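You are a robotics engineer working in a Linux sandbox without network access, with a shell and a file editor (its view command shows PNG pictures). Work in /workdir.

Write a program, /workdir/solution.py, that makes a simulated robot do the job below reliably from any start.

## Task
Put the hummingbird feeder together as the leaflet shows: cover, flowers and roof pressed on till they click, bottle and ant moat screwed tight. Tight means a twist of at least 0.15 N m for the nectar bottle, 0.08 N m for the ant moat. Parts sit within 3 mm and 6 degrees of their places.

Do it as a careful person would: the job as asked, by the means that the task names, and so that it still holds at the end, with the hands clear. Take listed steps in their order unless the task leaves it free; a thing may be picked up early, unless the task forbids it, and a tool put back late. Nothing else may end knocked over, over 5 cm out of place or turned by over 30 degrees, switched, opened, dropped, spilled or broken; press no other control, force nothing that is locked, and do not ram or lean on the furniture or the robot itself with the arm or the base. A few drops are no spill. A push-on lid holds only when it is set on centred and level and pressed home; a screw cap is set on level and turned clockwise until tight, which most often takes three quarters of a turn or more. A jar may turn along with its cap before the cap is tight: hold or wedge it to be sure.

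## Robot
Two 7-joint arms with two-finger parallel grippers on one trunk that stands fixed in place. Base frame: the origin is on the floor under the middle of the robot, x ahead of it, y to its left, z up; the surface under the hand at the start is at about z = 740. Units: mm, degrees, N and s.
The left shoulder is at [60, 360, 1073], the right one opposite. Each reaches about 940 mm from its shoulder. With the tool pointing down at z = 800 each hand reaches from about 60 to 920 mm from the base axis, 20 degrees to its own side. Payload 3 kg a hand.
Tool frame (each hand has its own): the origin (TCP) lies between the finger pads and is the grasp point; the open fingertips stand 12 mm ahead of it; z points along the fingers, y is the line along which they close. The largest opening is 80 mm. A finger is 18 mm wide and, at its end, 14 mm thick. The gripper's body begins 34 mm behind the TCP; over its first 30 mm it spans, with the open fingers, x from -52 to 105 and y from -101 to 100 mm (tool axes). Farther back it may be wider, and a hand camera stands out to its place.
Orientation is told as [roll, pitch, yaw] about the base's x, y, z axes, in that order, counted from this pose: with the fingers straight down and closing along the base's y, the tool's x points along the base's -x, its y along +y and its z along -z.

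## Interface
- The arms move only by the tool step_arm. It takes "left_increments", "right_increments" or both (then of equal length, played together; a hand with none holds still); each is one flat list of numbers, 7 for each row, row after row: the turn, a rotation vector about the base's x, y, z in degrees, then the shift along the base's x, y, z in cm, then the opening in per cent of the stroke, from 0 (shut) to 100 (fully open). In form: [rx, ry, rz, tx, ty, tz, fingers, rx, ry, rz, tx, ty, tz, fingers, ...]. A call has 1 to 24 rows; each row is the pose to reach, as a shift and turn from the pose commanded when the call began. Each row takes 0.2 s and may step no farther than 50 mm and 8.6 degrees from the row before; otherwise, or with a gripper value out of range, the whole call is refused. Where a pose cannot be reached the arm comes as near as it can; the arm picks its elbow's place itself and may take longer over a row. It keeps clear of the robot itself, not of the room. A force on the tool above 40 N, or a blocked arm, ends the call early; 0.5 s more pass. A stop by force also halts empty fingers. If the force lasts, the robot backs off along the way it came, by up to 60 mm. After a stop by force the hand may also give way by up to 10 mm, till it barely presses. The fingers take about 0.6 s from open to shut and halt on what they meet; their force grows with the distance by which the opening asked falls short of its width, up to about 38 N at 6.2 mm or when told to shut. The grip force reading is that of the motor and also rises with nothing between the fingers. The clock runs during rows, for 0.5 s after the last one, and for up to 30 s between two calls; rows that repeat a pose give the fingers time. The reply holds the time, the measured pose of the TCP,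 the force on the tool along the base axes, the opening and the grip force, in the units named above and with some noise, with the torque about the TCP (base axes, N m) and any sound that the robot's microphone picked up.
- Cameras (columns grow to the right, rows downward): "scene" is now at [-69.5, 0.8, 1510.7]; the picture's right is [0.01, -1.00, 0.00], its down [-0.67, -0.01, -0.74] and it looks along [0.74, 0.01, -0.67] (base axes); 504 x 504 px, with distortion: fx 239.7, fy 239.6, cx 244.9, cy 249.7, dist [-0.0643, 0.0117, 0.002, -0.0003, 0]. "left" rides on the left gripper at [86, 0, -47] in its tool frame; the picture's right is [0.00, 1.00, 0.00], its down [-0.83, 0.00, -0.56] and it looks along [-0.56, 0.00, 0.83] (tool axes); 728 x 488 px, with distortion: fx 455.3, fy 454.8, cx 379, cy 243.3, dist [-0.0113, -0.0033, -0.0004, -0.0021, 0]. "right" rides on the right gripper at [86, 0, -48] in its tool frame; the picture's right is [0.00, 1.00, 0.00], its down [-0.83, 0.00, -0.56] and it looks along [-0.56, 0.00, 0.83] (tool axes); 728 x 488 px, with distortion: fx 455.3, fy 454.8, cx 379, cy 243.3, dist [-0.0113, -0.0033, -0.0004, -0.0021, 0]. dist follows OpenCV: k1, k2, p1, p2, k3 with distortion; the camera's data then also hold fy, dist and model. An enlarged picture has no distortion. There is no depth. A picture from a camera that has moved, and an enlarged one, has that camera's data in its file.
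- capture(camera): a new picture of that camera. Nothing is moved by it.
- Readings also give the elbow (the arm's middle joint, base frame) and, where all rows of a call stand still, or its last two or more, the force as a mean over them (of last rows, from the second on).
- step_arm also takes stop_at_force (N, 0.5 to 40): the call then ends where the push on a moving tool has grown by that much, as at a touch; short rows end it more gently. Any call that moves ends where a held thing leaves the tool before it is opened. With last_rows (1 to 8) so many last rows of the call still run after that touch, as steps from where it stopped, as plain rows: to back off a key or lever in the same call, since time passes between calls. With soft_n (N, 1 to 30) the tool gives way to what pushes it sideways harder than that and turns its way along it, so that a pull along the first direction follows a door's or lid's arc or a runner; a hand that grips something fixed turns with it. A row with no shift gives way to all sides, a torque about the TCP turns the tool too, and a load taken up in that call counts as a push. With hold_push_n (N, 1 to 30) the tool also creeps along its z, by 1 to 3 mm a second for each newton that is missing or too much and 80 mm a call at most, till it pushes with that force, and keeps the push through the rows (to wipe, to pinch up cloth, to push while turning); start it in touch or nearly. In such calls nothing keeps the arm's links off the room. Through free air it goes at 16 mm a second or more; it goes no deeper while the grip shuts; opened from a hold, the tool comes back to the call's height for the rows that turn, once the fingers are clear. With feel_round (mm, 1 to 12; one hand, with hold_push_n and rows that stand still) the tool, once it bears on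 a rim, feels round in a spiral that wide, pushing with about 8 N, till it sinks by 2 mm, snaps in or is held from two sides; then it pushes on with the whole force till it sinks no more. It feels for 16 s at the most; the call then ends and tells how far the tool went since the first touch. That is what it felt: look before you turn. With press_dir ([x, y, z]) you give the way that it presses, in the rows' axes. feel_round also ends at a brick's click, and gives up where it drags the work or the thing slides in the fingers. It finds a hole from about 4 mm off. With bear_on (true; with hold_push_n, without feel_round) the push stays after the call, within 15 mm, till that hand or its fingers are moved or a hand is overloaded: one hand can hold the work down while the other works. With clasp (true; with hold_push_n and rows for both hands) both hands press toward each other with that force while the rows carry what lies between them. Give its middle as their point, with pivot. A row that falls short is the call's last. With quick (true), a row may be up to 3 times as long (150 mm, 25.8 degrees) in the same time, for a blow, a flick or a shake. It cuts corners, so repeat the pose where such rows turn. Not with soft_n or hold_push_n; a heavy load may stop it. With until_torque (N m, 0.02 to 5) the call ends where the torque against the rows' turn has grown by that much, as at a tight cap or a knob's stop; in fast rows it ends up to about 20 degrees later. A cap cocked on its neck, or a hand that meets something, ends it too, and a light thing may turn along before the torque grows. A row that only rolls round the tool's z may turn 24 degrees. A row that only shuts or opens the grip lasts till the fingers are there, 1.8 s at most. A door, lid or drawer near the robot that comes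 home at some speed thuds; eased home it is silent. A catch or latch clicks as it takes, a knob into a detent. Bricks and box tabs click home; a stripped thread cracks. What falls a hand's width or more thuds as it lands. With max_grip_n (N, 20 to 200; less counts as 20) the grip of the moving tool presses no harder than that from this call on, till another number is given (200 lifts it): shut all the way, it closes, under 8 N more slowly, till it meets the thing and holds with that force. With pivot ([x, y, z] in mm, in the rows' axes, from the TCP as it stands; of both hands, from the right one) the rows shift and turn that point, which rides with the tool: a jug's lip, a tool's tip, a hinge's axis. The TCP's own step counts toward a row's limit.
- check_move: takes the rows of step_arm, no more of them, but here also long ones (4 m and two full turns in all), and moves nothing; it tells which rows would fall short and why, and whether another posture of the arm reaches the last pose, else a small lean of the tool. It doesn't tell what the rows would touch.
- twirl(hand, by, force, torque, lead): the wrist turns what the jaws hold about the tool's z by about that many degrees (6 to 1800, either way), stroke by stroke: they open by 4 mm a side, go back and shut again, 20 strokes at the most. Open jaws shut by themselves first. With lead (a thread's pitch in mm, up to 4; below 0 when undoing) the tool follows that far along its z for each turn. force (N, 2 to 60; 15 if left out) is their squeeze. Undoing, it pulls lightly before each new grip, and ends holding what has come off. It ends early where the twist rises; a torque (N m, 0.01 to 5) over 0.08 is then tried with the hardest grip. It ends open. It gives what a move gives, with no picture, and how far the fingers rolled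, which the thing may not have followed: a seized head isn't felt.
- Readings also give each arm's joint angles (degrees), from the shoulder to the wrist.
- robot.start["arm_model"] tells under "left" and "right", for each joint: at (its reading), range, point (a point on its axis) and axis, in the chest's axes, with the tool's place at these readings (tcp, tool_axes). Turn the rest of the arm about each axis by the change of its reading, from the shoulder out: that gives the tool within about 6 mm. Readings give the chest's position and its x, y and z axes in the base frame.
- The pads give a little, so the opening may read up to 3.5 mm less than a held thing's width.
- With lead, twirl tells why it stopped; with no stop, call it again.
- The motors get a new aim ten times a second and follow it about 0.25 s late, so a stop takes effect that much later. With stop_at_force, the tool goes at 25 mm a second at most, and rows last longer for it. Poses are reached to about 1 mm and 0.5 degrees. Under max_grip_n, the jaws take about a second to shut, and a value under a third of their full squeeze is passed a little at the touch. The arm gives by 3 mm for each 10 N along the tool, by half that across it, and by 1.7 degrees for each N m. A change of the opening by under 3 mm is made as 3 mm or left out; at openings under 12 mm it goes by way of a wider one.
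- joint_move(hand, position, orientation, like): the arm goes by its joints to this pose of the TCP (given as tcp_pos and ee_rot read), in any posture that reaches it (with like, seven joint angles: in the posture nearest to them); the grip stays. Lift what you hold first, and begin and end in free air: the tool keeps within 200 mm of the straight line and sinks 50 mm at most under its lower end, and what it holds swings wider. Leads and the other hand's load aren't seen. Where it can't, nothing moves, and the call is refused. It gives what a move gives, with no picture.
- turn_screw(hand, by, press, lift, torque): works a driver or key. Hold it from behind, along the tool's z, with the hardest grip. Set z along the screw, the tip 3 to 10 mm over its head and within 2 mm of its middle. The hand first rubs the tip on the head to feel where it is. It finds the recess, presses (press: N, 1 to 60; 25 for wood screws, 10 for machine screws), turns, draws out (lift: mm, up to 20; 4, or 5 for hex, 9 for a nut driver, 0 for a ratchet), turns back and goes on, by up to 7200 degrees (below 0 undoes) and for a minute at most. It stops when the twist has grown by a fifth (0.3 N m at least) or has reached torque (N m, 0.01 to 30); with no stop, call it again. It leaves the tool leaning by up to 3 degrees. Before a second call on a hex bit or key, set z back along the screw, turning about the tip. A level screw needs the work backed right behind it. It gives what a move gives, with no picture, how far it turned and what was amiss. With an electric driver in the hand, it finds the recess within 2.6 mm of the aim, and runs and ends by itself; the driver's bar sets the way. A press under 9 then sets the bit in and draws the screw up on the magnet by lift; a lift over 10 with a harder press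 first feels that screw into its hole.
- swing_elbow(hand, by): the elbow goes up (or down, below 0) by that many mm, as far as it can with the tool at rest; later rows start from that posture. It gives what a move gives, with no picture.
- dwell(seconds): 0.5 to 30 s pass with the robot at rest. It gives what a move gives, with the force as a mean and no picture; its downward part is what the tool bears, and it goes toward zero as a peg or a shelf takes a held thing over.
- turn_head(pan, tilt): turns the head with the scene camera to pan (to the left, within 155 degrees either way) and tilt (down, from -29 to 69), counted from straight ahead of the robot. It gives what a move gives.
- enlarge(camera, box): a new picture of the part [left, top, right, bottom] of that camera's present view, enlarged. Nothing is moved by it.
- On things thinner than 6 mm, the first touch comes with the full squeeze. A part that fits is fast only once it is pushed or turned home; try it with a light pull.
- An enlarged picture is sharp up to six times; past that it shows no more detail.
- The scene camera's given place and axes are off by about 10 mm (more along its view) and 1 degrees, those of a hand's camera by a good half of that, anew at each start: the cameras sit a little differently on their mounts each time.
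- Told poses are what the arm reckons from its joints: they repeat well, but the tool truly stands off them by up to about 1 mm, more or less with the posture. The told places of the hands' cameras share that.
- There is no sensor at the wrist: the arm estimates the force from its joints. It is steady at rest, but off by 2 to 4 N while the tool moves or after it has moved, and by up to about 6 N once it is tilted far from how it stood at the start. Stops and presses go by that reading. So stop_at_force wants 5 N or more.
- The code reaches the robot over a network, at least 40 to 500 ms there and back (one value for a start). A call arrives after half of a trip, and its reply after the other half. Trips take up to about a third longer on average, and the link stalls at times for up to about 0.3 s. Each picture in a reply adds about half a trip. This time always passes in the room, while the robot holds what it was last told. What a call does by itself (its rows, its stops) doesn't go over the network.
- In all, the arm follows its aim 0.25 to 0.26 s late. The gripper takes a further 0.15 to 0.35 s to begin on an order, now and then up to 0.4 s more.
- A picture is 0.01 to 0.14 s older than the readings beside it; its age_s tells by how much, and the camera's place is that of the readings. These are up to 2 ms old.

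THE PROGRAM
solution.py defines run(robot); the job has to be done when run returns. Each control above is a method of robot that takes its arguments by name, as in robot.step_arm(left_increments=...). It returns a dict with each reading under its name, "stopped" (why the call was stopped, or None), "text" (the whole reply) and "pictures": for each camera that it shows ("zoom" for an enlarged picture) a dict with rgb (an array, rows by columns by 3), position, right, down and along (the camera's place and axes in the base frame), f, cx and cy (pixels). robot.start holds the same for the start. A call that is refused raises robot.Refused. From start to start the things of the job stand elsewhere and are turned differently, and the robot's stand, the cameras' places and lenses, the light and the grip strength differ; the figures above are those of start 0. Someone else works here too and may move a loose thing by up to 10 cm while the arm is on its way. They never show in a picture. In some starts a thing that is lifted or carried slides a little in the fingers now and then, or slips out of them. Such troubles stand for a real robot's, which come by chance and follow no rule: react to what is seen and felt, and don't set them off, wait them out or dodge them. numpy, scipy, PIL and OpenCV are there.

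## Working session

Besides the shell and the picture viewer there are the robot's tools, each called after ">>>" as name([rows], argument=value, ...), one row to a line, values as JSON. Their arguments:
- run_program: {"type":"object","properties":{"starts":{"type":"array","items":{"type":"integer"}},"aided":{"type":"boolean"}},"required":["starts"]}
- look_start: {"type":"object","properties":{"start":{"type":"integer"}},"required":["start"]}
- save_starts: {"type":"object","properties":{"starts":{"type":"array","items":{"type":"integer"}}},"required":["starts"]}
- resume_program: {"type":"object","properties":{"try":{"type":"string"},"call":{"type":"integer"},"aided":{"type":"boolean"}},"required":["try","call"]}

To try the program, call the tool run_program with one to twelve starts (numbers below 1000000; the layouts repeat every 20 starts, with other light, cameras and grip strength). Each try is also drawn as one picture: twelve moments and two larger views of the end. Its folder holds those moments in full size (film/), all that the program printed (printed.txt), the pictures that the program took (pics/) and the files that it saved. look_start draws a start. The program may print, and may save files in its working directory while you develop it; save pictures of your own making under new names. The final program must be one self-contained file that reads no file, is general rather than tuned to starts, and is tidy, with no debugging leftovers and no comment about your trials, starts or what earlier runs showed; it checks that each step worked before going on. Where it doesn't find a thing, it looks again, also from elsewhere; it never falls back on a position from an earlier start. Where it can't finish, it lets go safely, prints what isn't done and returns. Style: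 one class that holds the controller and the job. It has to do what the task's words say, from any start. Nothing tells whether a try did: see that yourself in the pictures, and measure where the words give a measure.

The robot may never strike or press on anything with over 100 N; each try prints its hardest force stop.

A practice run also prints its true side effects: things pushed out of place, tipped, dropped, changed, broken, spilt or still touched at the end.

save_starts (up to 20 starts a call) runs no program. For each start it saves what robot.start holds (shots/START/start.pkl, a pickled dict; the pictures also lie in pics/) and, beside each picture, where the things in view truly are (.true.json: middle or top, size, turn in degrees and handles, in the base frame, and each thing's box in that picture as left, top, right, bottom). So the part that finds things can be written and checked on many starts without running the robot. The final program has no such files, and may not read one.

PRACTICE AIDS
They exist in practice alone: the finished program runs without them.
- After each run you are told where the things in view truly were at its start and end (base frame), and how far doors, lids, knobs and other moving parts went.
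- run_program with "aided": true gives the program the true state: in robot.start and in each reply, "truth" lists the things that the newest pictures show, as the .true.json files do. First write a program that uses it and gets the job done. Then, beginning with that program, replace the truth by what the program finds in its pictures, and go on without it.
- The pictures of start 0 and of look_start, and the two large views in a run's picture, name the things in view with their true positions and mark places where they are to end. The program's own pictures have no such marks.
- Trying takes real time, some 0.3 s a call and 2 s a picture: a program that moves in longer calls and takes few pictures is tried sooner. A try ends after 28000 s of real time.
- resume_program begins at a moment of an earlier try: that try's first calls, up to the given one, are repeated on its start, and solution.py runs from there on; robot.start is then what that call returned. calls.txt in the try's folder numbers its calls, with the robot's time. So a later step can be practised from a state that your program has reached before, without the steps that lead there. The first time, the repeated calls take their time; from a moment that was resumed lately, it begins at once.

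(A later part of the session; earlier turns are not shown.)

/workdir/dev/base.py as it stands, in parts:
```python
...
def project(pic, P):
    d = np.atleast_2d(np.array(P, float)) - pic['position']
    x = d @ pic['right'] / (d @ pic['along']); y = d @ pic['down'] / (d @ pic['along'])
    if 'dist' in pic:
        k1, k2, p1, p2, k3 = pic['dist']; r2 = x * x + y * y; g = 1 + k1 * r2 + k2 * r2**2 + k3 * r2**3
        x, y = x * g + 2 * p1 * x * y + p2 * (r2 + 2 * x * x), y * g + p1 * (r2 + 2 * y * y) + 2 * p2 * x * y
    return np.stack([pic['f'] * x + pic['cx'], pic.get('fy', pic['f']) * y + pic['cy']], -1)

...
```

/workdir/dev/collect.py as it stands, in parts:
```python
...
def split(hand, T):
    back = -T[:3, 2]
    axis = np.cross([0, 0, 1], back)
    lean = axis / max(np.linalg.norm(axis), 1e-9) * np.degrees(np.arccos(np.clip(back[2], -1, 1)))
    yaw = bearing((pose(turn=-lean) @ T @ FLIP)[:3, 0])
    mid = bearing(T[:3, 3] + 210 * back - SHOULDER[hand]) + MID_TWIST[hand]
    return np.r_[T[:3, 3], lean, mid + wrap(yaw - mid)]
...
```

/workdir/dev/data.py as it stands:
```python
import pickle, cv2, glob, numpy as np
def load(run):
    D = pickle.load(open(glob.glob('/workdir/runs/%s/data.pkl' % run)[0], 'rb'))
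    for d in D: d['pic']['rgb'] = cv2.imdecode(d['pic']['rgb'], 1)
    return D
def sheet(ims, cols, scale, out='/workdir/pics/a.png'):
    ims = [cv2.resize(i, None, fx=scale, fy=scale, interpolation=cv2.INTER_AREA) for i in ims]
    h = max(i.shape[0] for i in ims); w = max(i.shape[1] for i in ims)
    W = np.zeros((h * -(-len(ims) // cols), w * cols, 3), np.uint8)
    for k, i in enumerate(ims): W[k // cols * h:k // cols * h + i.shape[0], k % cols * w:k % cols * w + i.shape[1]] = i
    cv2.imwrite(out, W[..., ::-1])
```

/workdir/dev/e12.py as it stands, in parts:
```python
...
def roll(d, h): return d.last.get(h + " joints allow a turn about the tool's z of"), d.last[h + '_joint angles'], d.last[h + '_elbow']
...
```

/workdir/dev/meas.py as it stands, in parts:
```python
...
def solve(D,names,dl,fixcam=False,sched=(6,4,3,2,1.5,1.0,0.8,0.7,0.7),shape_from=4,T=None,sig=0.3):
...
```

```bash
cd /workdir; cat runs/019_*/printed.txt | head; python3 - <<'EOF'
import sys; sys.path.insert(0,'dev')
from data import *
D=load('019_start28')
print([d['tag'] for d in D])
sheet([d['pic']['rgb'] for d in [D[3],D[7]]+D[8:11]+[D[11],D[15]]+D[16:21]],3,0.72)
EOF
```

```text
['survey', 'survey', 'scene', 'calib', 'calib', 'calib', 'calib', 'calib', 'perch ring', 'neck washer', 'copper roof', 'calib', 'calib', 'calib', 'calib', 'calib', 'nectar bottle', 'ant moat', 'feeder flower', 'feeder flower', 'feeder flower', 'feeder flower', 'feeder flower', 'feeder flower']
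```

View /workdir/pics/a.png

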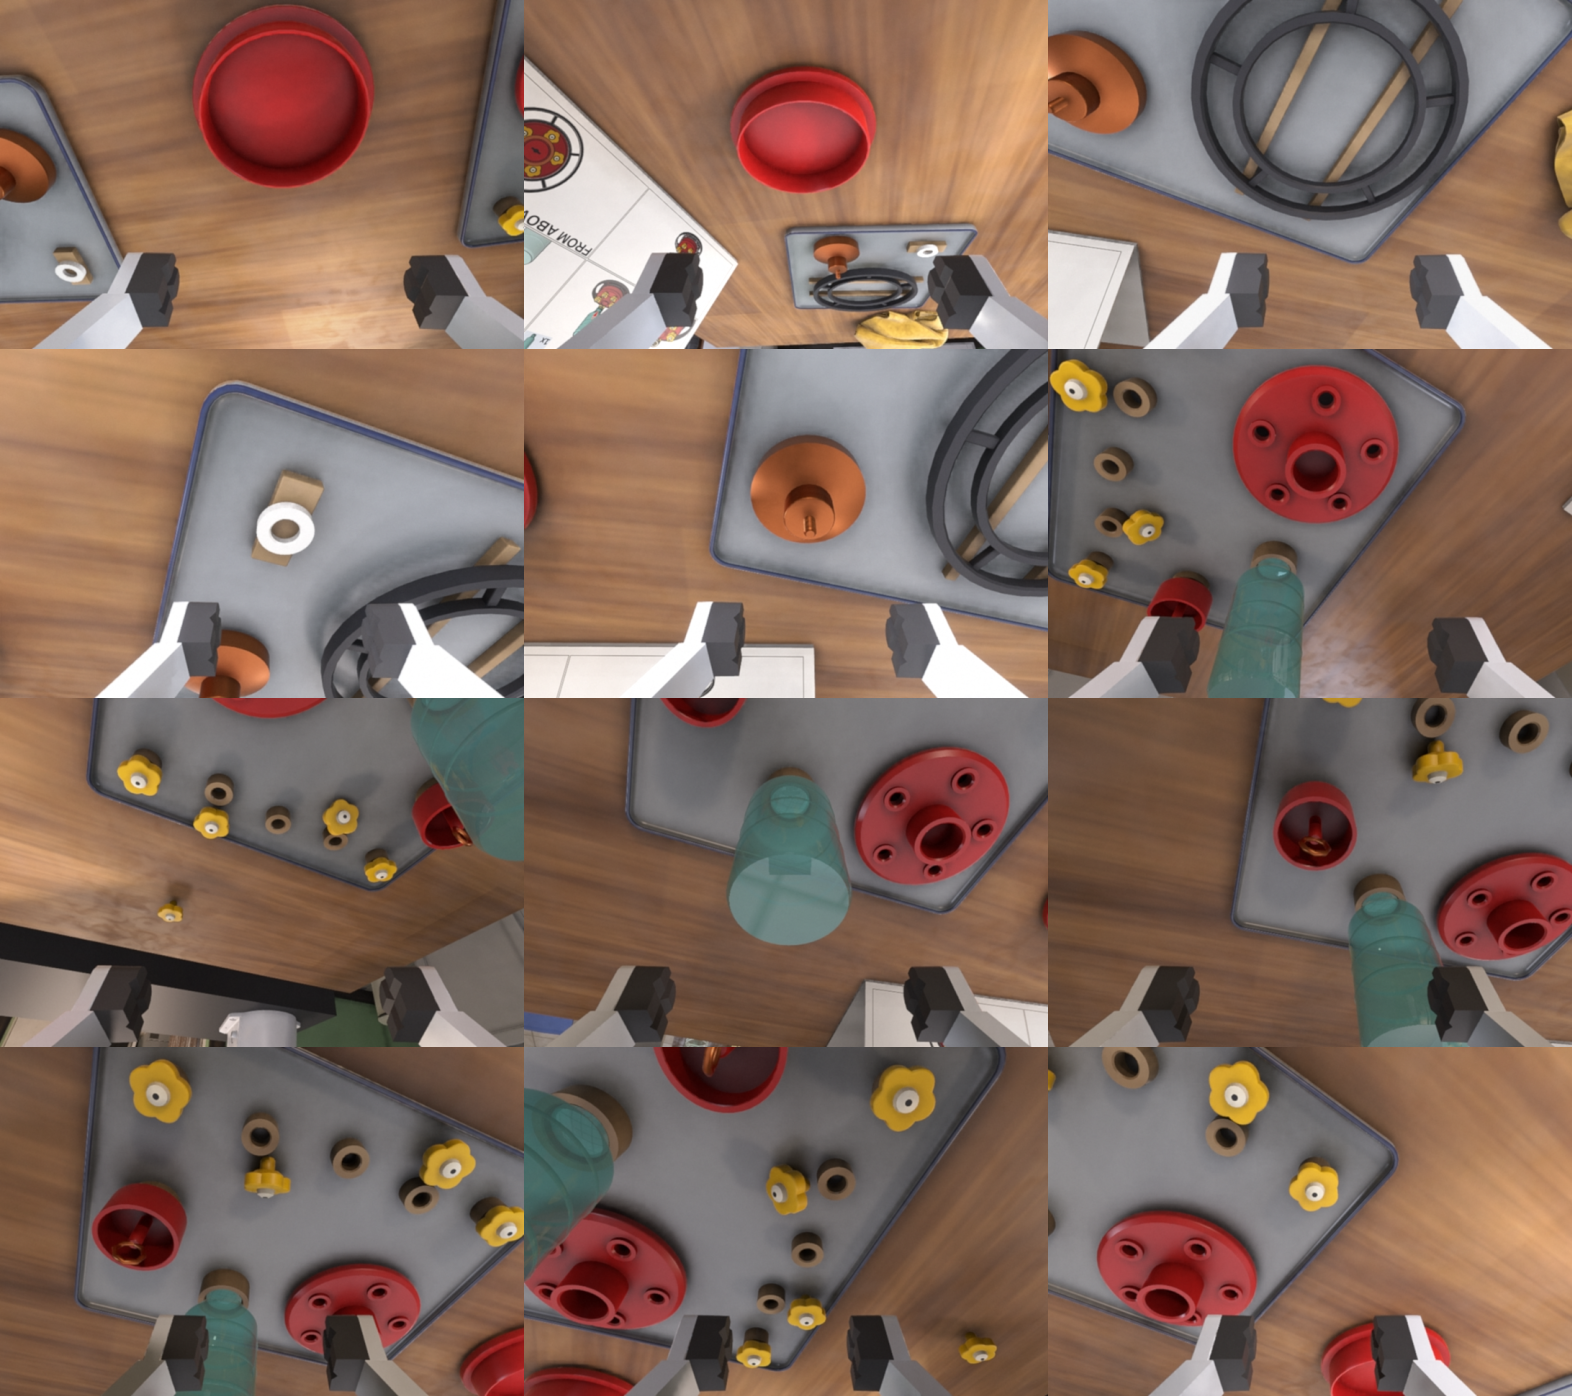

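```bash
cd /workdir
mkdir -p src; cat > src/a_geom.py <<'EOF'
"""Put the hummingbird feeder together with two arms and their hand cameras.

Lengths are in mm and angles in degrees. A pose is a 4 x 4 matrix in the base
frame; a part's own frame has its origin under its foot and z along its axis.
"""
from types import SimpleNamespace

import cv2
import numpy as np
from scipy.spatial.transform import Rotation

# ------------------------------------------------------------------ geometry

UP = np.array([0.0, 0.0, 1.0])
POINT_DOWN = np.diag([-1.0, 1.0, -1.0, 1.0])
TABLE = 740.0
SHOULDER = {"left": np.array([60.0, 360.0, 1073.0]), "right": np.array([60.0, -360.0, 1073.0])}
MIDDLE_TWIST = {"left": -45.0, "right": 45.0}


def pose(place=(0, 0, 0), turn=(0, 0, 0)):
    """The pose with this origin and this rotation vector."""
    result = np.eye(4)
    result[:3, :3] = Rotation.from_rotvec(turn, degrees=True).as_matrix()
    result[:3, 3] = place
    return result


def spin(angle):
    return pose(turn=(0, 0, angle))


def rise(height):
    return pose((0, 0, height))


def tool_pose(place, yaw=0.0, lean=(0, 0, 0)):
    return pose(place, lean) @ spin(yaw) @ POINT_DOWN


def inverse(frame):
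    return np.linalg.inv(frame)


def carried(frame, points):
    return np.asarray(points, float) @ frame[:3, :3].T + frame[:3, 3]


def length(vectors):
    return np.linalg.norm(vectors, axis=-1)


def unit(vectors):
    return vectors / np.maximum(length(vectors), 1e-9)[..., None]


def wrapped(angle, period=360.0):
    return (angle + period / 2) % period - period / 2


def bearing(vector):
    return np.degrees(np.arctan2(vector[1], vector[0]))


def lean_of(axis):
    """The shortest turn that takes the vertical to this axis."""
    return unit(np.cross(UP, axis)) * np.degrees(np.arccos(np.clip(axis[2], -1, 1)))


def tilt_of(frame):
    return np.degrees(np.arccos(np.clip(frame[2, 2], -1, 1)))


def turn_between(first, second):
    return Rotation.from_matrix(second[:3, :3] @ first[:3, :3].T).as_rotvec(degrees=True)


def around(radius, count, height=0.0):
    angles = np.linspace(0, 2 * np.pi, count, endpoint=False)
    return np.c_[radius * np.cos(angles), radius * np.sin(angles), np.full(count, height)]


EOF
cat > src/b_shapes.py <<'EOF'
# -------------------------------------------------------------------- shapes

GRAIN = 4  # cells per mm in the cross-section of a turned solid


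def turned(outline, colour, centre=(0, 0, 0)):
    """A solid of revolution from its (radius, height) outline, given anticlockwise."""
    outline = np.array(outline, float)
    section = np.zeros(np.ceil((outline.max(0)[::-1] + 3) * GRAIN).astype(int), np.uint8)
    corners = outline + [0, 1] - [2, 0] * (outline[:, :1] == 0)
    cv2.fillPoly(section, [np.round(corners * GRAIN * 16).astype(np.int32)], 1, shift=4)
    section = cv2.erode(section, np.ones((3, 3), np.uint8)) > 0
    return SimpleNamespace(outline=outline, colour=colour, centre=np.array(centre, float),
                           section=section)


def within(solid, points):
    local = points - solid.centre
    rows, columns = solid.section.shape
    row = np.clip((local[..., 2] + 1) * GRAIN + 0.5, 0, rows - 1).astype(int)
    column = np.minimum(np.hypot(local[..., 0], local[..., 1]) * GRAIN + 0.5, columns - 1)
    return solid.section[row, column.astype(int)]


def shape(solids, spacing, lines=(), period=None):
    """A part made of turned solids and straight edges, sampled for matching with pictures."""
    edges, tangents, skin, colours = [], [], [], []
    for solid in solids:
        rest = [other for other in solids if other is not solid]
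        for (r0, z0), (r1, z1) in zip(solid.outline, np.roll(solid.outline, -1, 0)):
            if r0 > 0:
                ring = around(r0, max(10, int(2 * np.pi * r0 / spacing)), z0)
                for other in rest:
                    for step in (-0.6, 0.6):
                        ring = ring[~within(other, ring + solid.centre + step * UP)]
                edges.append(ring + solid.centre)
                tangents.append(unit(np.cross(UP, ring)))
            bands = round(np.hypot(r1 - r0, z1 - z0) / (2 * spacing) + 0.2) if r0 + r1 else 0
            for share in (np.arange(bands) + 0.5) / max(bands, 1):
                radius, height = r0 + share * (r1 - r0), z0 + share * (z1 - z0)
                ring = around(radius, max(3, int(np.pi * radius / spacing)), height)
                skin.append(ring + solid.centre)
                colours += [solid.colour] * len(ring)
    for start, end in np.array(lines, float):
        points = np.linspace(start, end, max(3, int(length(end - start) / spacing)))
        edges.append(points)
        tangents.append(np.tile(unit(end - start), (len(points), 1)))
    edges = np.vstack(edges)
    centre = UP * edges[:, 2].max() / 2
    return SimpleNamespace(solids=solids, spacing=spacing, period=period, edges=edges,
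                           tangents=np.vstack(tangents), skin=np.vstack(skin),
                           colours=np.array(colours), centre=centre,
                           radius=length(edges - centre).max(), height=2 * centre[2])


def tube(inner, outer, bottom, top):
    return [(inner, bottom), (outer, bottom), (outer, top), (inner, top)]


def tray_rim(half_x=124.0, half_y=149.0, top=9.0, corner=14.0):
    return [((sx * half_x, corner - half_y, top), (sx * half_x, half_y - corner, top))
            for sx in (-1, 1)] + [
        ((corner - half_x, sy * half_y, top), (half_x - corner, sy * half_y, top))
        for sy in (-1, 1)]


PORTS = around(39.5, 5)
SPOKES = [carried(spin(72 * k), [(64, side, 7), (79.5, side, 7)])
          for k in range(5) for side in (-3, 3)]
SOCKETS = [(-82, 112, 0), (-82, 56, 0), (-90, 0, 0), (-82, -56, 0), (-82, -112, 0)]
SHAPES = {
    "basin": shape([turned([(0, 0), (64, 0), (64, 10.3), (55.6, 10.3), (55.3, 33.7),
                            (53.4, 33.7), (53.4, 4), (0, 4)], "red")], 4),
    "ring": shape([turned([(80.5, 0), (87.7, 0), (87.7, 11), (82.1, 11), (80.5, 9.4)], "black"),
                   turned([(56.9, 0), (62.8, 0), (62.8, 8), (58, 8), (56.9, 6.9)], "black")],
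                  5, SPOKES, period=72),
    "cover": shape([turned([(0, 0), (52.5, 0), (52.5, 5.8), (57.5, 5.8), (57.5, 11), (53.7, 14.1),
                            (19.4, 14.1), (19.4, 36), (15.8, 36), (14.5, 34.7), (14.5, 15),
                            (0, 15)], "red")]
                   + [turned([(4.8, 14.1), (9, 14.1), (9, 17), (6, 17), (4.8, 15.8)], "red", port)
                      for port in PORTS], 3, period=72),
    "flower": shape([turned([(0, 0), (4.2, 0), (4.4, 9), (8.5, 11), (8.5, 19), (0, 19)], "yellow"),
                     turned([(0, 19), (5.6, 19), (5, 22), (1.6, 24), (0, 24)], "white")]
                    + [turned(tube(0, 7.4, 11, 19), "yellow", petal) for petal in around(7.6, 5)],
                    1.3, period=72),
    "washer": shape([turned(tube(7.2, 13.56, 0, 5.2), "white")], 1.5),
    "bottle": shape([turned([(0, 0), (13, 0), (13, 22), (27.6, 40.6), (27.6, 126), (25.9, 128),
                             (0, 128)], "teal")], 3),
    "roof": shape([turned([(0, 0), (31.85, 0), (31.85, 12.2), (12.85, 20.2), (12.85, 33.7),
                           (3, 33.7), (3, 46), (0, 46)], "copper")], 2.5),
    "moat": shape([turned([(0, 0), (12, 0), (12, 16), (24.85, 16), (24.85, 40), (21.85, 40),
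                           (21.85, 19.5), (4, 19.5), (4, 44), (0, 44)], "red")], 2.5),
    "flower tray": shape([turned(tube(5.5, 11, 4, 16), "brown", socket) for socket in SOCKETS],
                         3, tray_rim(), period=360),
}


EOF
cat > src/c_vision.py <<'EOF'
# -------------------------------------------------------------------- vision


def body(kind, frame):
    return SimpleNamespace(kind=kind, shape=SHAPES[kind], pose=frame)


def middle(thing):
    return carried(thing.pose, thing.shape.centre)


def ramp(values, low, high):
    return np.clip((values - low) / (high - low), 0, 1)


def colour_maps(rgb):
    """For each colour of the kit, how well each pixel agrees with it (0 to 1)."""
    smooth = cv2.GaussianBlur(rgb.astype(np.float32) / 255, (0, 0), 1.0)
    hue, saturation, value = cv2.split(cv2.cvtColor(smooth, cv2.COLOR_RGB2HSV))

    def near(wanted, width, slope):
        return ramp(abs(wrapped(hue - wanted)), width + slope, width)

    return {
        "red": near(357, 12, 5) * ramp(saturation, 0.35, 0.5),
        "yellow": near(48, 13, 5) * ramp(saturation, 0.4, 0.6),
        "teal": near(165, 40, 20) * ramp(saturation, 0.06, 0.14),
        "copper": near(20, 10, 6) * ramp(saturation, 0.4, 0.55),
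        "brown": near(30, 15, 10) * ramp(saturation, 0.15, 0.3),
        "white": ramp(saturation, 0.4, 0.25) * ramp(value, 0.45, 0.6),
        "black": ramp(saturation, 0.45, 0.3) * ramp(value, 0.55, 0.4),
    }


def make_view(picture, mount, tool=None, opening=0.0):
    """A picture made ready for matching; mount corrects the camera's told pose."""
    told = np.eye(4)
    told[:3] = np.column_stack([picture[key] for key in ("right", "down", "along", "position")])
    image = cv2.GaussianBlur(np.sqrt(picture["rgb"].astype(np.float32) / 255), (0, 0), 0.9)
    dx, dy = (cv2.Sobel(image, -1, *order, scale=1 / 8) for order in ((1, 0), (0, 1)))
    direction = np.dstack([(dx * dx - dy * dy).sum(2), 2 * (dx * dy).sum(2)])
    strength = length(direction)[..., None]
    view = SimpleNamespace(
        told=told, camera=told @ mount, tool=tool, image=image, focal=picture["f"],
        centre=np.array([picture["cx"], picture["cy"]]), colours=colour_maps(picture["rgb"]),
        directions=direction / (strength + 0.015 ** 2), free=np.zeros(image.shape[:2], np.uint8))
    view.free[4:-4, 4:-4] = 1
    for side in (-1, 1) if tool is not None else ():
        for outline in ([(0, 13), (16, 13), (17, -8), (0, -8)],
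                        [(2, -8), (17, -8), (30, -26), (30, -40), (2, -40)]):
            corners = [(x, side * (opening / 2 + y - 0.5), z) for y, z in outline for x in (-11, 11)]
            hull = cv2.convexHull(project(view, carried(tool, corners))[0].astype(np.int32))
            cv2.fillConvexPoly(view.free, hull, 0)
    return view


def project(view, points):
    """The pixels of these points, and how many pixels a mm covers there."""
    local = (points - view.camera[:3, 3]) @ view.camera[:3, :3]
    scale = view.focal / np.maximum(local[..., 2], 1.0)
    return local[..., :2] * scale[..., None] + view.centre, scale


def on_level(view, pixels, height):
    """Where the rays through these pixels meet the level plane at this height."""
    rays = np.c_[(pixels - view.centre) / view.focal, np.ones(len(pixels))] @ view.camera[:3, :3].T
    eye = view.camera[:3, 3]
    return eye + rays * ((height - eye[2]) / np.minimum(rays[:, 2], -1e-3))[:, None]


def sample(image, pixels, mode=cv2.INTER_LINEAR):
    grid = pixels.astype(np.float32).reshape(len(pixels), -1, 2)
    values = cv2.remap(image, grid, None, mode, borderMode=cv2.BORDER_CONSTANT)
    return values.reshape(pixels.shape[:-1] + image.shape[2:])


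def hidden(points, eye, things):
    """Which points are screened from the eye by these things."""
    screened = np.zeros(len(points), bool)
    for thing in things:
        back = inverse(thing.pose)
        starts = carried(back, points)
        rays = unit(carried(back, eye) - starts)
        offsets = thing.shape.centre - starts
        nearest = (offsets * rays).sum(1)
        half = np.sqrt(np.maximum(thing.shape.radius ** 2 - length(offsets) ** 2 + nearest ** 2, 0))
        meets = np.flatnonzero((half > 0) & (nearest + half > 0.6) & ~screened)
        steps = np.linspace(np.maximum(nearest - half, 0.6)[meets], (nearest + half)[meets],
                            int(np.clip(2 * thing.shape.radius, 40, 120)), axis=1)
        path = starts[meets, None] + rays[meets, None] * steps[..., None]
        for solid in thing.shape.solids:
            screened[meets] |= within(solid, path).any(1)
    return screened


def contour(thing, view, others=()):
    """The thing's edges and flanks that the camera can see: points and tangents."""
    eye = view.camera[:3, 3]
    points, tangents = [thing.shape.edges], [thing.shape.tangents]
    for solid in thing.shape.solids:
        x, y, z = carried(inverse(thing.pose), eye) - solid.centre
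        for (r0, z0), (r1, z1) in zip(solid.outline, np.roll(solid.outline, -1, 0)):
            count = int(np.hypot(r1 - r0, z1 - z0) / thing.shape.spacing)
            if z1 <= z0 or count < 2:
                continue
            cosine = (r0 + (r1 - r0) / (z1 - z0) * (z - z0)) / max(np.hypot(x, y), 1e-6)
            for side in (-1, 1) if abs(cosine) < 1 else ():
                angle = np.arctan2(y, x) + side * np.arccos(cosine)
                ends = [(r * np.cos(angle), r * np.sin(angle), h) for r, h in ((r0, z0), (r1, z1))]
                points.append(np.linspace(*ends, count + 2)[1:-1] + solid.centre)
                tangents.append(np.tile(unit(np.subtract(*ends)), (count, 1)))
    points = carried(thing.pose, np.vstack(points))
    seen = ~hidden(points, eye, [thing, *others])
    return points[seen], np.vstack(tangents)[seen] @ thing.pose[:3, :3].T


def skin(thing, view, others=()):
    """Points of the thing's surface that the camera can see, and their colours."""
    points = carried(thing.pose, thing.shape.skin)
    seen = ~hidden(points, view.camera[:3, 3], [thing, *others])
    return points[seen], thing.shape.colours[seen]


def normals_of(view, points, tangents):
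    along = unit(project(view, points + 0.1 * tangents)[0] - project(view, points)[0])
    return np.stack([along[..., 1], -along[..., 0]], -1)


def match_edges(view, points, tangents, reach):
    """For each contour point, the offset across it to the picture's edge, and a weight."""
    pixels, scale = project(view, points)
    normals = normals_of(view, points, tangents)
    window = np.maximum(reach * scale, 2.0)
    steps = np.linspace(-1.2, 1.2, 37)
    across = pixels[:, None] + normals[:, None] * np.outer(window, steps)[..., None]
    beside = normals[:, None, ::-1] * [-1.2, 1.2]
    profile = sum(sample(view.image, across + k * beside) for k in (-1, 0, 1)) / 3
    slope = length(profile[:, 2:] - profile[:, :-2]) / (window * (steps[2] - steps[0]))[:, None]
    peaks = (slope[:, 1:-1] >= slope[:, 2:]) & (slope[:, 1:-1] > slope[:, :-2])
    best = (peaks * slope[:, 1:-1] * np.exp(-steps[2:-2] ** 2)).argmax(1)
    rows = np.arange(len(points))
    before, peak, after = (slope[rows, best + k] for k in range(3))
    shift = np.clip(0.5 * (before - after) / (before - 2 * peak + after - 1e-9), -1, 1)
    offsets = (steps[best + 2] + shift * (steps[1] - steps[0])) * window
    found = pixels + normals * offsets[:, None]
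    doubled = np.c_[normals[:, 0] ** 2 - normals[:, 1] ** 2, 2 * normals.prod(1)]
    aligned = (unit(sample(view.directions, found)) * doubled).sum(1)
    free = sample(view.free, pixels, cv2.INTER_NEAREST) * sample(view.free, found, cv2.INTER_NEAREST)
    weights = peaks[rows, best] * ramp(peak, 0.003, 0.025) * ramp(aligned, 0.3, 0.8) * free
    return SimpleNamespace(points=points, pixels=pixels, scale=scale, normals=normals,
                           offsets=offsets, weights=weights, free=free > 0)


def fit(thing, views, slack, others=(), axes=None, reach=2.5, mount_slack=1e-4):
    """Lay the thing's contour on the edges in the views.

    slack is how far it may be from its present pose: three shifts and three turns, along the
    given axes. With mount_slack the camera's pose on its hand is adjusted too, and returned.
    """
    axes = np.eye(3) if axes is None else axes[:3, :3]
    spread = np.r_[slack, mount_slack * np.array([5, 5, 5, 1, 1, 1]), [0.3] * 3 * len(views)]
    start, centre, cameras = thing.pose, middle(thing), [view.camera for view in views]
    state = np.zeros(len(spread))
    for window in reach * np.array([1, 0.7, 0.5, 0.35, 0.25, 0.2, 0.2]):
        matrix, vector = np.diag(spread ** -2.0), -state / spread ** 2
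        for k, view in enumerate(views):
            points, tangents = contour(thing, view, others)
            if len(points) < 8:
                continue
            own = slice(12 + 3 * k, 15 + 3 * k)
            found = match_edges(view, points + state[own], tangents, window)
            turn, eye = view.camera[:3, :3], view.camera[:3, 3]
            depthwise = -((found.pixels - view.centre) * found.normals).sum(1) / view.focal
            pull = np.c_[found.normals, depthwise] @ turn.T
            rows = np.zeros((len(points), len(state)))
            rows[:, :3], rows[:, own], rows[:, 6:9] = pull @ axes, pull, -pull @ turn
            rows[:, 3:6] = np.radians(np.cross(points - middle(thing), pull)) @ axes
            rows[:, 9:12] = -np.radians(np.cross(points - eye, pull)) @ turn
            rows *= found.scale[:, None]
            tolerance = np.maximum(0.4 * window * found.scale, 0.6)
            weights = found.weights / (1 + (found.offsets / tolerance) ** 2)
            weights *= min(1, 60 / max(found.weights.sum(), 1)) / 0.5 ** 2
            matrix += rows.T @ (rows * weights[:, None])
            vector += rows.T @ (weights * found.offsets)
        state += np.linalg.solve(matrix, vector)
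        thing.pose = pose(centre + axes @ state[:3], axes @ state[3:6]) @ pose(-centre) @ start
        for view, camera in zip(views, cameras):
            view.camera = camera @ pose(state[6:9], state[9:12])
    return pose(state[6:9], state[9:12])


def agreement(thing, view, others=()):
    """How well the view bears the thing out: the shares of its edges and colours found."""
    points, tangents = contour(thing, view, others)
    spots, colours = skin(thing, view, others)
    if len(points) < 8 or len(spots) < 4:
        return 0.0, 0.0
    found = match_edges(view, points, tangents, 0.6)
    pixels = project(view, spots)[0]
    free = sample(view.free, pixels, cv2.INTER_NEAREST) > 0
    if found.free.sum() < max(8, 0.15 * len(points)) or free.sum() < 4:
        return 0.0, 0.0
    close = ramp(abs(found.offsets) / np.maximum(0.5 * found.scale, 1.2), 1.5, 0.7)
    matching = sum((sample(view.colours[name], pixels) * (colours == name))[free].sum()
                   for name in set(colours))
    return (np.sqrt(found.weights) * close).sum() / found.free.sum(), matching / free.sum()


EOF
cat > dev/off.py <<'EOF'
import sys; sys.path.insert(0, '/workdir/dev')
from data import *
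import pickle, time
SRC = ''.join(open('/workdir/src/%s.py' % n).read() for n in ('a_geom', 'b_shapes', 'c_vision'))
exec(compile(SRC, 'src', 'exec'))
RUNS = ['018_start%d' % s for s in (2, 10, 11, 16)] + ['019_start%d' % s for s in (24, 27, 28, 32, 35, 39)]
NAME = {'feeder basin': 'basin', 'perch ring': 'ring', 'neck washer': 'washer', 'feeder cover': 'cover', 'feeder flower': 'flower', 'nectar bottle': 'bottle', 'copper roof': 'roof', 'ant moat': 'moat', 'flower tray': 'flower tray', 'perch tray': 'perch tray'}
def true_body(o):
    k = NAME[o['name']]
    y = o['yaw'] + (-90 if k == 'cover' else 90 if 'tray' in k else 0)
    b = body(k, pose([*o['centre'][:2], o['foot_top_z'][0]], (0, 0, y))); b.truth = o
    return b
def truths(D):
    out = []
    for d in D:
        for o in d['truth']:
            if NAME.get(o['name']) in SHAPES and not any(t.truth['centre'] == o['centre'] for t in out): out.append(true_body(o))
    return out
def mk(d, mount=np.eye(4)):
    op = 80 if d['tag'] in ('survey', 'calib', 'nectar bottle', 'ant moat') else 40 if 'flower' in d['tag'] else 50
    v = make_view(d['pic'], mount, d['tool'], op); v.rgb = d['pic']['rgb']; v.tag = d['tag']; v.hand = d['cam']
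    return v
def draw(v, things, zoom=1, crop=None, others=()):
    im = v.rgb.copy(); im[v.free == 0] //= 2
    o = np.zeros(2)
    if crop is not None:
        c = project(v, middle(crop))[0]; s = crop.shape.radius * project(v, middle(crop))[1] * 1.25
        zoom = 200 / s; o = c - s
        im = cv2.warpAffine(im, np.array([[zoom, 0, -o[0] * zoom], [0, zoom, -o[1] * zoom]]), (400, 400), flags=cv2.INTER_CUBIC)
    for t in things:
        P, _ = contour(t, v, [k for k in list(things) + list(others) if k is not t])
        for x, y in (project(v, P)[0] - o) * zoom:
            if abs(x) < 3000 and abs(y) < 3000: cv2.circle(im, (int(round(x * 8)), int(round(y * 8))), 7, (0, 255, 0), -1, cv2.LINE_AA, 3)
    return im
EOF
python3 - <<'EOF'
import sys; sys.path.insert(0,'dev')
from off import *
M={}
for run in RUNS:
    D=load(run); T=truths(D)
    for h,k in (('left','basin'),('right','cover')):
        V=[mk(d) for d in D if d['tag']=='calib' and d['cam']==h]
        b=[t for t in T if t.kind==k][0]; oth=[t for t in T if t.kind in('bottle','moat')]
        p0=b.pose.copy(); t0=time.time()
        m=fit(b,V,[2,2,1,.01,.01,3],oth,reach=9,mount_slack=1)
        m=m@fit(b,V,[2,2,1,.01,.01,3],oth,reach=3,mount_slack=1)
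        M[run,h]=m
        print(run,h,m[:3,3].round(1),turn_between(np.eye(4),m).round(2),(b.pose-p0)[:3,3].round(1),[np.round(agreement(b,v,oth),2).tolist() for v in V],round(time.time()-t0,1))
pickle.dump(M,open('dev/mounts.pkl','wb'))
EOF
```

```text
018_start2 left [10.1 16.  13.8] [ 3.38 -1.76 -1.59] [-0.2  0.4 -2.6] [[0.67, 1.0], [0.65, 0.97], [0.73, 1.0], [0.74, 1.0], [0.67, 1.0]] 0.3
018_start2 right [4.7 1.  1.8] [-0.19 -0.3  -0.6 ] [-0.7 -0.5 -0.1] [[0.9, 0.97], [0.93, 0.97], [0.94, 0.98], [0.91, 0.98], [0.91, 0.97]] 1.3
018_start10 left [-1.9 -3.4 -2.6] [-0.46  0.49  0.26] [-0.1 -1.4  0.4] [[0.92, 1.0], [0.95, 0.99], [0.94, 1.0], [0.94, 0.98], [0.94, 1.0]] 0.3
018_start10 right [ 0.9 -1.3  9.2] [0.16 0.6  0.28] [0.4 1.  0.9] [[0.91, 0.96], [0.91, 0.95], [0.95, 0.96], [0.9, 0.96], [0.89, 0.98]] 1.3
018_start11 left [ 1.4 -4.1  3.1] [-0.97  0.39 -0.4 ] [ 0.9 -0.7  0.6] [[0.94, 1.0], [0.96, 0.99], [0.92, 1.0], [0.94, 1.0], [0.95, 1.0]] 0.3
018_start11 right [ 3.3 -1.5  5.3] [-0.14  0.04 -1.  ] [0.3 1.  0.6] [[0.93, 0.96], [0.92, 0.98], [0.96, 0.96], [0.92, 0.99], [0.0, 0.0]] 1.4
018_start16 left [ 1.5 21.  10.8] [ 4.84  0.17 -1.11] [-0.5  0.4 -5.2] [[0.71, 1.0], [0.63, 0.97], [0.67, 1.0], [0.61, 1.0], [0.58, 0.98]] 0.3
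018_start16 right [-1.7 -1.6  0.3] [-0.1  -0.35  0.47] [-1.2  1.4  0.3] [[0.86, 0.98], [0.91, 0.96], [0.91, 0.97], [0.9, 0.96], [0.92, 0.88]] 1.3
019_start24 left [ 3.9 -3.  -6.3] [ 0.17  0.19 -0.22] [-0.2  0.1  1.4] [[0.92, 1.0], [0.9, 0.99], [0.92, 0.98], [0.9, 0.98], [0.9, 0.99]] 0.3
019_start24 right [-5.5 -3.7  4.7] [0.53 0.04 0.05] [-1.1 -0.9  1.4] [[0.86, 0.98], [0.91, 0.98], [0.93, 0.99], [0.89, 0.99], [0.81, 0.99]] 1.3
019_start27 left [-2.9  1.1 -4.1] [-0.02 -0.81  0.22] [-0.6 -0.4  0.5] [[0.88, 1.0], [0.93, 1.0], [0.92, 1.0], [0.89, 0.99], [0.94, 1.0]] 0.3
019_start27 right [ 2.1 -1.4 11.3] [ 0.11 -0.15  0.14] [ 0.4 -1.2  0.5] [[0.87, 0.99], [0.9, 0.99], [0.89, 0.99], [0.89, 0.98], [0.91, 0.97]] 1.3
019_start28 left [-18.3  -0.4  -9.5] [-0.7   2.42  3.3 ] [ 0.9 -0.2 -3.2] [[0.67, 0.97], [0.63, 0.92], [0.9, 0.99], [0.64, 0.97], [0.72, 0.95]] 0.4
019_start28 right [  0.2  -0.4 -11. ] [-1.11  0.46 -0.26] [-0.4  1.1  1.1] [[0.88, 0.98], [0.93, 0.98], [0.95, 0.98], [0.91, 0.99], [0.0, 0.0]] 1.4
019_start32 left [ 0.9 -0.9 -4.6] [-0.12 -0.03 -0.53] [-0.6 -0.4  0.4] [[0.95, 1.0], [0.94, 0.99], [0.94, 1.0], [0.93, 1.0], [0.93, 1.0]] 0.3
019_start32 right [0.3 3.9 8.6] [0.25 0.36 0.18] [1.1 0.4 1.1] [[0.94, 0.97], [0.91, 0.97], [0.96, 0.97], [0.91, 0.99], [0.9, 0.99]] 1.4
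019_start35 left [-1.6  3.3 -5.2] [ 0.27  0.1  -0.16] [-0.8  0.7  0.6] [[0.95, 1.0], [0.97, 1.0], [0.93, 1.0], [0.93, 1.0], [0.92, 1.0]] 0.3
019_start35 right [-2.2  2.4 -6.4] [ 0.17  0.26 -0.09] [-0.8  0.  -0.5] [[0.92, 0.96], [0.91, 0.97], [0.95, 0.97], [0.9, 0.97], [0.89, 0.96]] 1.4
019_start39 left [-1.3 -0.4 12.5] [-0.38  0.19 -0.1 ] [ 0.1 -0.1 -1.1] [[0.84, 1.0], [0.95, 1.0], [0.83, 1.0], [0.87, 1.0], [0.91, 1.0]] 0.4
019_start39 right [-0.7  8.9  5.2] [ 0.58  0.59 -0.44] [-0.3  0.4  1.5] [[0.93, 0.96], [0.92, 0.96], [0.95, 0.96], [0.92, 0.98], [0.89, 0.98]] 1.4
```

```bash
cd /workdir; python3 - <<'EOF'
s=open('src/c_vision.py').read()
s=s.replace('''def fit(thing, views, slack, others=(), axes=None, reach=2.5, mount_slack=1e-4):
    """Lay the thing's contour on the edges in the views.

    slack is how far it may be from its present pose: three shifts and three turns, along the
    given axes. With mount_slack the camera's pose on its hand is adjusted too, and returned.
    """
    axes = np.eye(3) if axes is None else axes[:3, :3]
    spread = np.r_[slack, mount_slack * np.array([5, 5, 5, 1, 1, 1]), [0.3] * 3 * len(views)]
    start, centre, cameras = thing.pose, middle(thing), [view.camera for view in views]
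    state = np.zeros(len(spread))
''','''def fit(thing, views, slack, others=(), axes=None, reach=2.5, shifts=None):
    """Lay the thing's contour on the edges in the views.

    slack is how far it may be from its present pose: three shifts and three turns, along the
    given axes. Given the shifts at which each view shows the thing, the camera's pose on its
    hand is adjusted to explain them, and that correction is returned.
    """
    axes = np.eye(3) if axes is None else axes[:3, :3]
    mount_slack = np.array([4, 4, 7, 0.7, 0.7, 0.7]) * (1e-4 if shifts is None else 1)
    spread = np.r_[slack, mount_slack, [0.3] * 3 * len(views)]
    start, centre, cameras = thing.pose, middle(thing), [view.camera for view in views]
    state = np.zeros(len(spread))
    state[12:] = 0 if shifts is None else np.ravel(shifts)
''')
s+='''def resting(kind, tilt, heading, level):
    """The pose of a part that rests on this level, tipped by tilt, its middle over the origin."""
    frame = spin(heading) @ pose(turn=(0, -tilt, 0))
    frame[:2, 3] = -carried(frame, SHAPES[kind].centre)[:2]
    frame[2, 3] = level - carried(frame, SHAPES[kind].edges)[:, 2].min()
    return frame


def rests(kind, level, tilts):
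    """The ways in which a part can rest on a level with these tilts."""
    part = SHAPES[kind]
    headings = {True: np.arange(0, part.period or 1, min(18, 300 / part.radius)),
                False: np.arange(0, 360, min(15, 600 / part.radius))}
    return [resting(kind, tilt, heading, level) for tilt in tilts
            for heading in headings[tilt % 180 == 0]]


def disc(radius, step):
    line = step * np.arange(-(radius // step), radius // step + 1)
    grid = np.stack(np.meshgrid(line, line, [0.0]), -1).reshape(-1, 3)
    return grid[length(grid) <= radius]


def thinned(count, most):
    return np.unique(np.linspace(0, count - 1, min(count, most)).astype(int))


def scan(kind, view, frames, shifts, step, others=()):
    """Try each frame at each shift; gives scores by frame and shift."""
    anchor = shifts.mean(0)
    blur = max(0.4 * step * project(view, frames[0][:3, 3] + anchor)[1], 0.6)
    field = cv2.GaussianBlur(view.directions * view.free[..., None], (0, 0), blur)
    field *= 1 / max(np.percentile(length(field[::3, ::3]), 99), 0.1)
    scores = np.zeros((len(frames), len(shifts)))
    for score, frame in zip(scores, frames):
        thing = body(kind, pose(anchor) @ frame)
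        points, tangents = contour(thing, view, others)
        spots, colours = skin(thing, view, others)
        if len(points) < 8 or len(spots) < 4:
            continue
        tint, seen = 0.0, 4.0
        for k in thinned(len(spots), 36):
            pixels = project(view, spots[k] - anchor + shifts)[0][None]
            free = sample(view.free, pixels, cv2.INTER_NEAREST)[0]
            tint, seen = tint + free * sample(view.colours[colours[k]], pixels)[0], seen + free
        tint /= seen
        likely = np.argsort(-tint)[:6000]
        likely = likely[tint[likely] >= 0.4 * tint.max()]
        chosen = thinned(len(points), 180)
        moved = points[chosen, None] - anchor + shifts[likely]
        normals = normals_of(view, moved, tangents[chosen, None])
        pixels = project(view, moved)[0]
        doubled = np.stack([normals[..., 0] ** 2 - normals[..., 1] ** 2, 2 * normals.prod(-1)], -1)
        seen = sample(view.free, pixels, cv2.INTER_NEAREST).sum(0) + 0.15 * len(chosen)
        score[likely] = (sample(field, pixels) * doubled).sum((0, 2)) / seen * (0.3 + tint[likely])
    return scores


'''
open('src/c_vision.py','w').write(s)
EOF
cat > dev/calib.py <<'EOF'
from off import *
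def near(b, v, radius, step, others=()):
    sh = disc(radius, step); sc = scan(b.kind, v, [b.pose], sh, step, others)
    return body(b.kind, pose(sh[sc[0].argmax()]) @ b.pose)
def calibrate(b, V, oth):
    S = []
    for v in V:
        c = near(b, v, 24, 2, oth); fit(c, [v], [5, 5, 6, 1, 1, 3], oth, reach=3); S.append(c.pose[:3, 3] - b.pose[:3, 3])
    m = fit(b, V, [10, 10, 1, .01, .01, 3], oth, reach=2, shifts=S)
    return m
if __name__ == '__main__':
  M = {}
  for run in RUNS:
    D = load(run); T = truths(D)
    for h, k in (('left', 'basin'), ('right', 'cover')):
        V = [mk(d) for d in D if d['tag'] == 'calib' and d['cam'] == h]
        b = [t for t in T if t.kind == k][0]; oth = [t for t in T if t.kind in ('bottle', 'moat')]
        p0 = b.pose.copy(); t0 = time.time()
        m = calibrate(b, V, oth)
        M[run, h] = m
        print(run, h, m[:3, 3].round(1), turn_between(np.eye(4), m).round(2), (b.pose - p0)[:3, 3].round(1), [round(agreement(b, v, oth)[0], 2).item() for v in V], round(time.time() - t0, 1))
  pickle.dump(M, open('/workdir/dev/mounts.pkl', 'wb'))
EOF
cd dev; python3 calib.py
```

```text
018_start2 left [-4.7  7.5  9.7] [ 0.62  1.64 -0.03] [ 1.5  1.6 -2. ] [0.71, 0.78, 0.69, 0.72, 0.73] 0.5
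018_start2 right [4.6 0.9 1.8] [-0.22 -0.29 -0.55] [-0.8 -0.5 -0.1] [0.89, 0.93, 0.94, 0.92, 0.91] 1.7
018_start10 left [-1.5 -2.8 -2.2] [-0.29  0.41  0.16] [-0.2 -1.4  0.3] [0.91, 0.95, 0.94, 0.93, 0.94] 0.5
018_start10 right [ 0.8 -1.5  9. ] [0.08 0.6  0.33] [0.4 1.  0.7] [0.91, 0.91, 0.95, 0.9, 0.88] 1.7
018_start11 left [ 1.6 -3.4  3.5] [-0.75  0.34 -0.35] [ 0.9 -0.6  0.3] [0.95, 0.97, 0.95, 0.93, 0.95] 0.4Traceback (most recent call last):
  File "/workdir/dev/calib.py", line 21, in <module>
    print(run, h, m[:3, 3].round(1), turn_between(np.eye(4), m).round(2), (b.pose - p0)[:3, 3].round(1), [round(agreement(b, v, oth)[0], 2).item() for v in V], round(time.time() - t0, 1))
                                                                                                          ^^^^^^^^^^^^^^^^^^^^^^^^^^^^^^^^^^^^^^
AttributeError: 'float' object has no attribute 'item'
```

```bash
cd /workdir/dev; sed -i 's/round(agreement(b, v, oth)\[0\], 2).item()/round(float(agreement(b, v, oth)[0]), 2)/' calib.py; python3 - <<'EOF'
from calib import *
D=load(RUNS[0]); T=truths(D)
V=[mk(d) for d in D if d['tag']=='calib' and d['cam']=='left']
b=T[0]; print(b.kind)
ims=[]
for v in V:
    c=near(b,v,24,2); p=c.pose[:3,3].copy(); ims.append(draw(v,[c],crop=c)); fit(c,[v],[5,5,6,1,1,3],reach=3); print(p-b.pose[:3,3],c.pose[:3,3]-b.pose[:3,3],tilt_of(c.pose),agreement(c,v)); ims.append(draw(v,[c],crop=c))
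sheet(ims[::2]+ims[1::2],5,0.8)
EOF
```

```text
basin
[10.  0.  0.] [ 9.75822768 -0.44556457  1.78192987] 2.00076740935462 (np.float64(0.7367714694924653), np.float64(0.9999338945251274))
[-2. 12.  0.] [-1.04359363 12.42480116  4.85874306] 0.5753594109871455 (np.float64(0.8926044821232086), np.float64(0.9957772576700228))
[-6.  6.  0.] [-5.77821341  5.41942964  1.00103718] 1.8269074925600974 (np.float64(0.7449191275517106), np.float64(1.0))
[ 4. -8.  0.] [ 4.314299   -8.11250569  0.71861259] 2.2833648802493465 (np.float64(0.7291546182469796), np.float64(1.0))
[  2. -10.   0.] [  0.95840141 -11.95330481   3.82711662] 0.44149811920393095 (np.float64(0.8663018855684542), np.float64(0.9907328957005551))
```

View /workdir/pics/a.png

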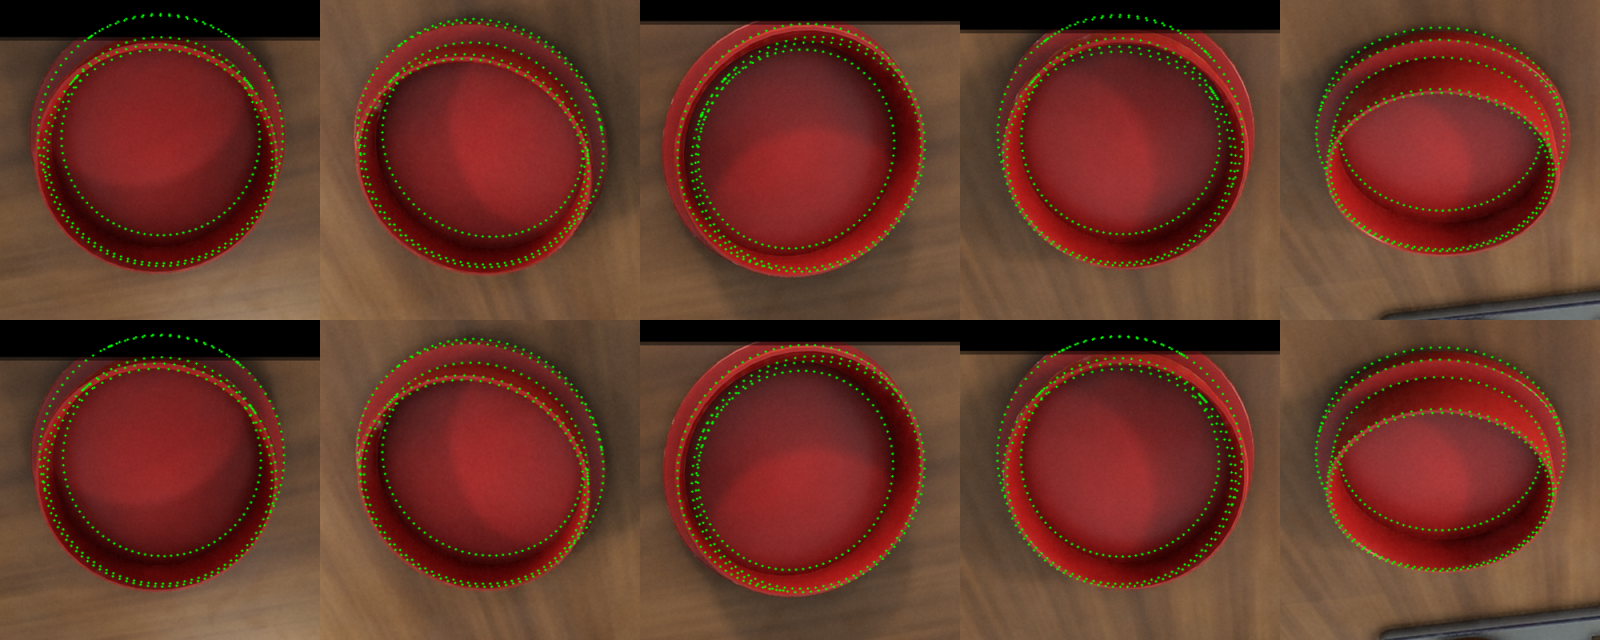

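```bash
cd /workdir; cat >> src/c_vision.py <<'EOF'
def recognise(kind, view, frames, shifts, step, slack, others=(), axes=None, tries=4):
    """The best fit to the view that grows out of the most promising frames and shifts."""
    scores = scan(kind, view, frames, shifts, step, others)
    best = None
    for k in np.argsort(-scores.max(1))[:tries]:
        thing = body(kind, pose(shifts[scores[k].argmax()]) @ frames[k])
        fit(thing, [view], slack, others, axes, reach=1.2 * step)
        thing.edges, thing.tint = agreement(thing, view, others)
        if best is None or thing.edges * thing.tint > best.edges * best.tint:
            best = thing
    return best


EOF
cat > dev/calib.py <<'EOF'
from off import *
def calibrate(b, V, oth):
    S = []
    for v in V:
        c = recognise(b.kind, v, [rise(z) @ b.pose for z in range(-12, 13, 3)], disc(26, 2), 2, [5, 5, 4, 1, 1, 3], oth)
        S.append(c.pose[:3, 3] - b.pose[:3, 3])
    m = fit(b, V, [10, 10, 1, .01, .01, 3], oth, reach=2, shifts=S)
    return m
if __name__ == '__main__':
  M = {}
  for run in RUNS:
    D = load(run); T = truths(D)
    for h, k in (('left', 'basin'), ('right', 'cover')):
        V = [mk(d) for d in D if d['tag'] == 'calib' and d['cam'] == h]
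        b = [t for t in T if t.kind == k][0]; oth = [t for t in T if t.kind in ('bottle', 'moat')]
        p0 = b.pose.copy(); t0 = time.time()
        m = calibrate(b, V, oth)
        M[run, h] = m
        print(run, h, m[:3, 3].round(1), turn_between(np.eye(4), m).round(2), (b.pose - p0)[:3, 3].round(1), [round(float(agreement(b, v, oth)[0]), 2) for v in V], round(time.time() - t0, 1))
  pickle.dump(M, open('/workdir/dev/mounts.pkl', 'wb'))
EOF
cd dev; python3 calib.py
```

```text
018_start2 left [ 3.4  4.8 14.3] [ 0.03 -0.13 -0.11] [-0.4  0.8  0.3] [0.92, 0.94, 0.91, 0.92, 0.92] 2.0
018_start2 right [4.6 1.  1.8] [-0.21 -0.29 -0.56] [-0.8 -0.5 -0.1] [0.9, 0.93, 0.94, 0.92, 0.91] 6.1
018_start10 left [-1.5 -2.8 -2.3] [-0.29  0.4   0.15] [-0.2 -1.4  0.3] [0.91, 0.96, 0.95, 0.93, 0.94] 1.8
018_start10 right [ 1.  -1.4  9.3] [0.14 0.56 0.3 ] [0.4 1.  0.6] [0.92, 0.9, 0.95, 0.91, 0.88] 6.1
018_start11 left [ 1.5 -3.4  3.7] [-0.73  0.35 -0.38] [ 0.9 -0.6  0.3] [0.95, 0.97, 0.95, 0.94, 0.95] 2.1
018_start11 right [ 3.6 -1.7  5.5] [-0.16 -0.09 -0.69] [0.3 0.8 0.4] [0.92, 0.92, 0.95, 0.92, 0.0] 6.0
018_start16 left [ 1.3  6.2 10.1] [0.13 0.02 0.65] [0.2 0.3 0.9] [0.85, 0.89, 0.88, 0.83, 0.83] 1.9
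018_start16 right [-1.8 -1.6  0.3] [-0.1  -0.32  0.41] [-1.2  1.4  0.3] [0.86, 0.91, 0.9, 0.9, 0.92] 6.3
019_start24 left [ 4.5 -4.  -5.6] [ 0.04  0.06 -0.1 ] [-0.3  0.2  0.7] [0.93, 0.9, 0.92, 0.92, 0.9] 2.0
019_start24 right [-5.3 -4.1  5. ] [0.5  0.01 0.06] [-1.1 -0.9  1. ] [0.87, 0.91, 0.92, 0.9, 0.82] 6.1
019_start27 left [-3.5  1.4 -4. ] [ 0.06 -0.66  0.21] [-0.6 -0.5  0.5] [0.88, 0.92, 0.92, 0.9, 0.94] 1.9
019_start27 right [ 2.1 -1.5 11.4] [ 0.1  -0.14  0.13] [ 0.4 -1.3  0.4] [0.87, 0.9, 0.89, 0.89, 0.91] 5.7
019_start28 left [ -7.9   3.6 -15.7] [-0.65 -0.   -0.25] [ 0.5 -0.6  0.1] [0.97, 0.96, 0.97, 0.94, 0.93] 1.8
019_start28 right [  0.4  -0.5 -10.7] [-1.07  0.41 -0.23] [-0.4  1.1  0.7] [0.89, 0.92, 0.95, 0.91, 0.0] 5.5
019_start32 left [ 0.7 -0.7 -4.1] [ 0.   -0.   -0.42] [-0.5 -0.4  0.2] [0.94, 0.97, 0.96, 0.94, 0.94] 1.9
019_start32 right [0.4 3.6 8.9] [0.24 0.32 0.23] [1.1 0.3 0.7] [0.93, 0.92, 0.97, 0.92, 0.89] 5.7
019_start35 left [-1.6  3.  -4.9] [ 0.26  0.09 -0.03] [-0.8  0.7  0.3] [0.95, 0.98, 0.95, 0.92, 0.92] 1.8
019_start35 right [-2.2  2.3 -6.5] [ 0.14  0.24 -0.04] [-0.8  0.  -0.4] [0.92, 0.92, 0.95, 0.9, 0.89] 5.4
019_start39 left [-0.6 -1.  12.3] [-0.73 -0.06  0.13] [ 0.1 -0.2  0.7] [0.95, 0.96, 0.88, 0.94, 0.9] 1.7
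019_start39 right [-0.4  8.2  5.7] [ 0.49  0.49 -0.31] [-0.3  0.3  0.9] [0.92, 0.92, 0.94, 0.92, 0.87] 5.6
```

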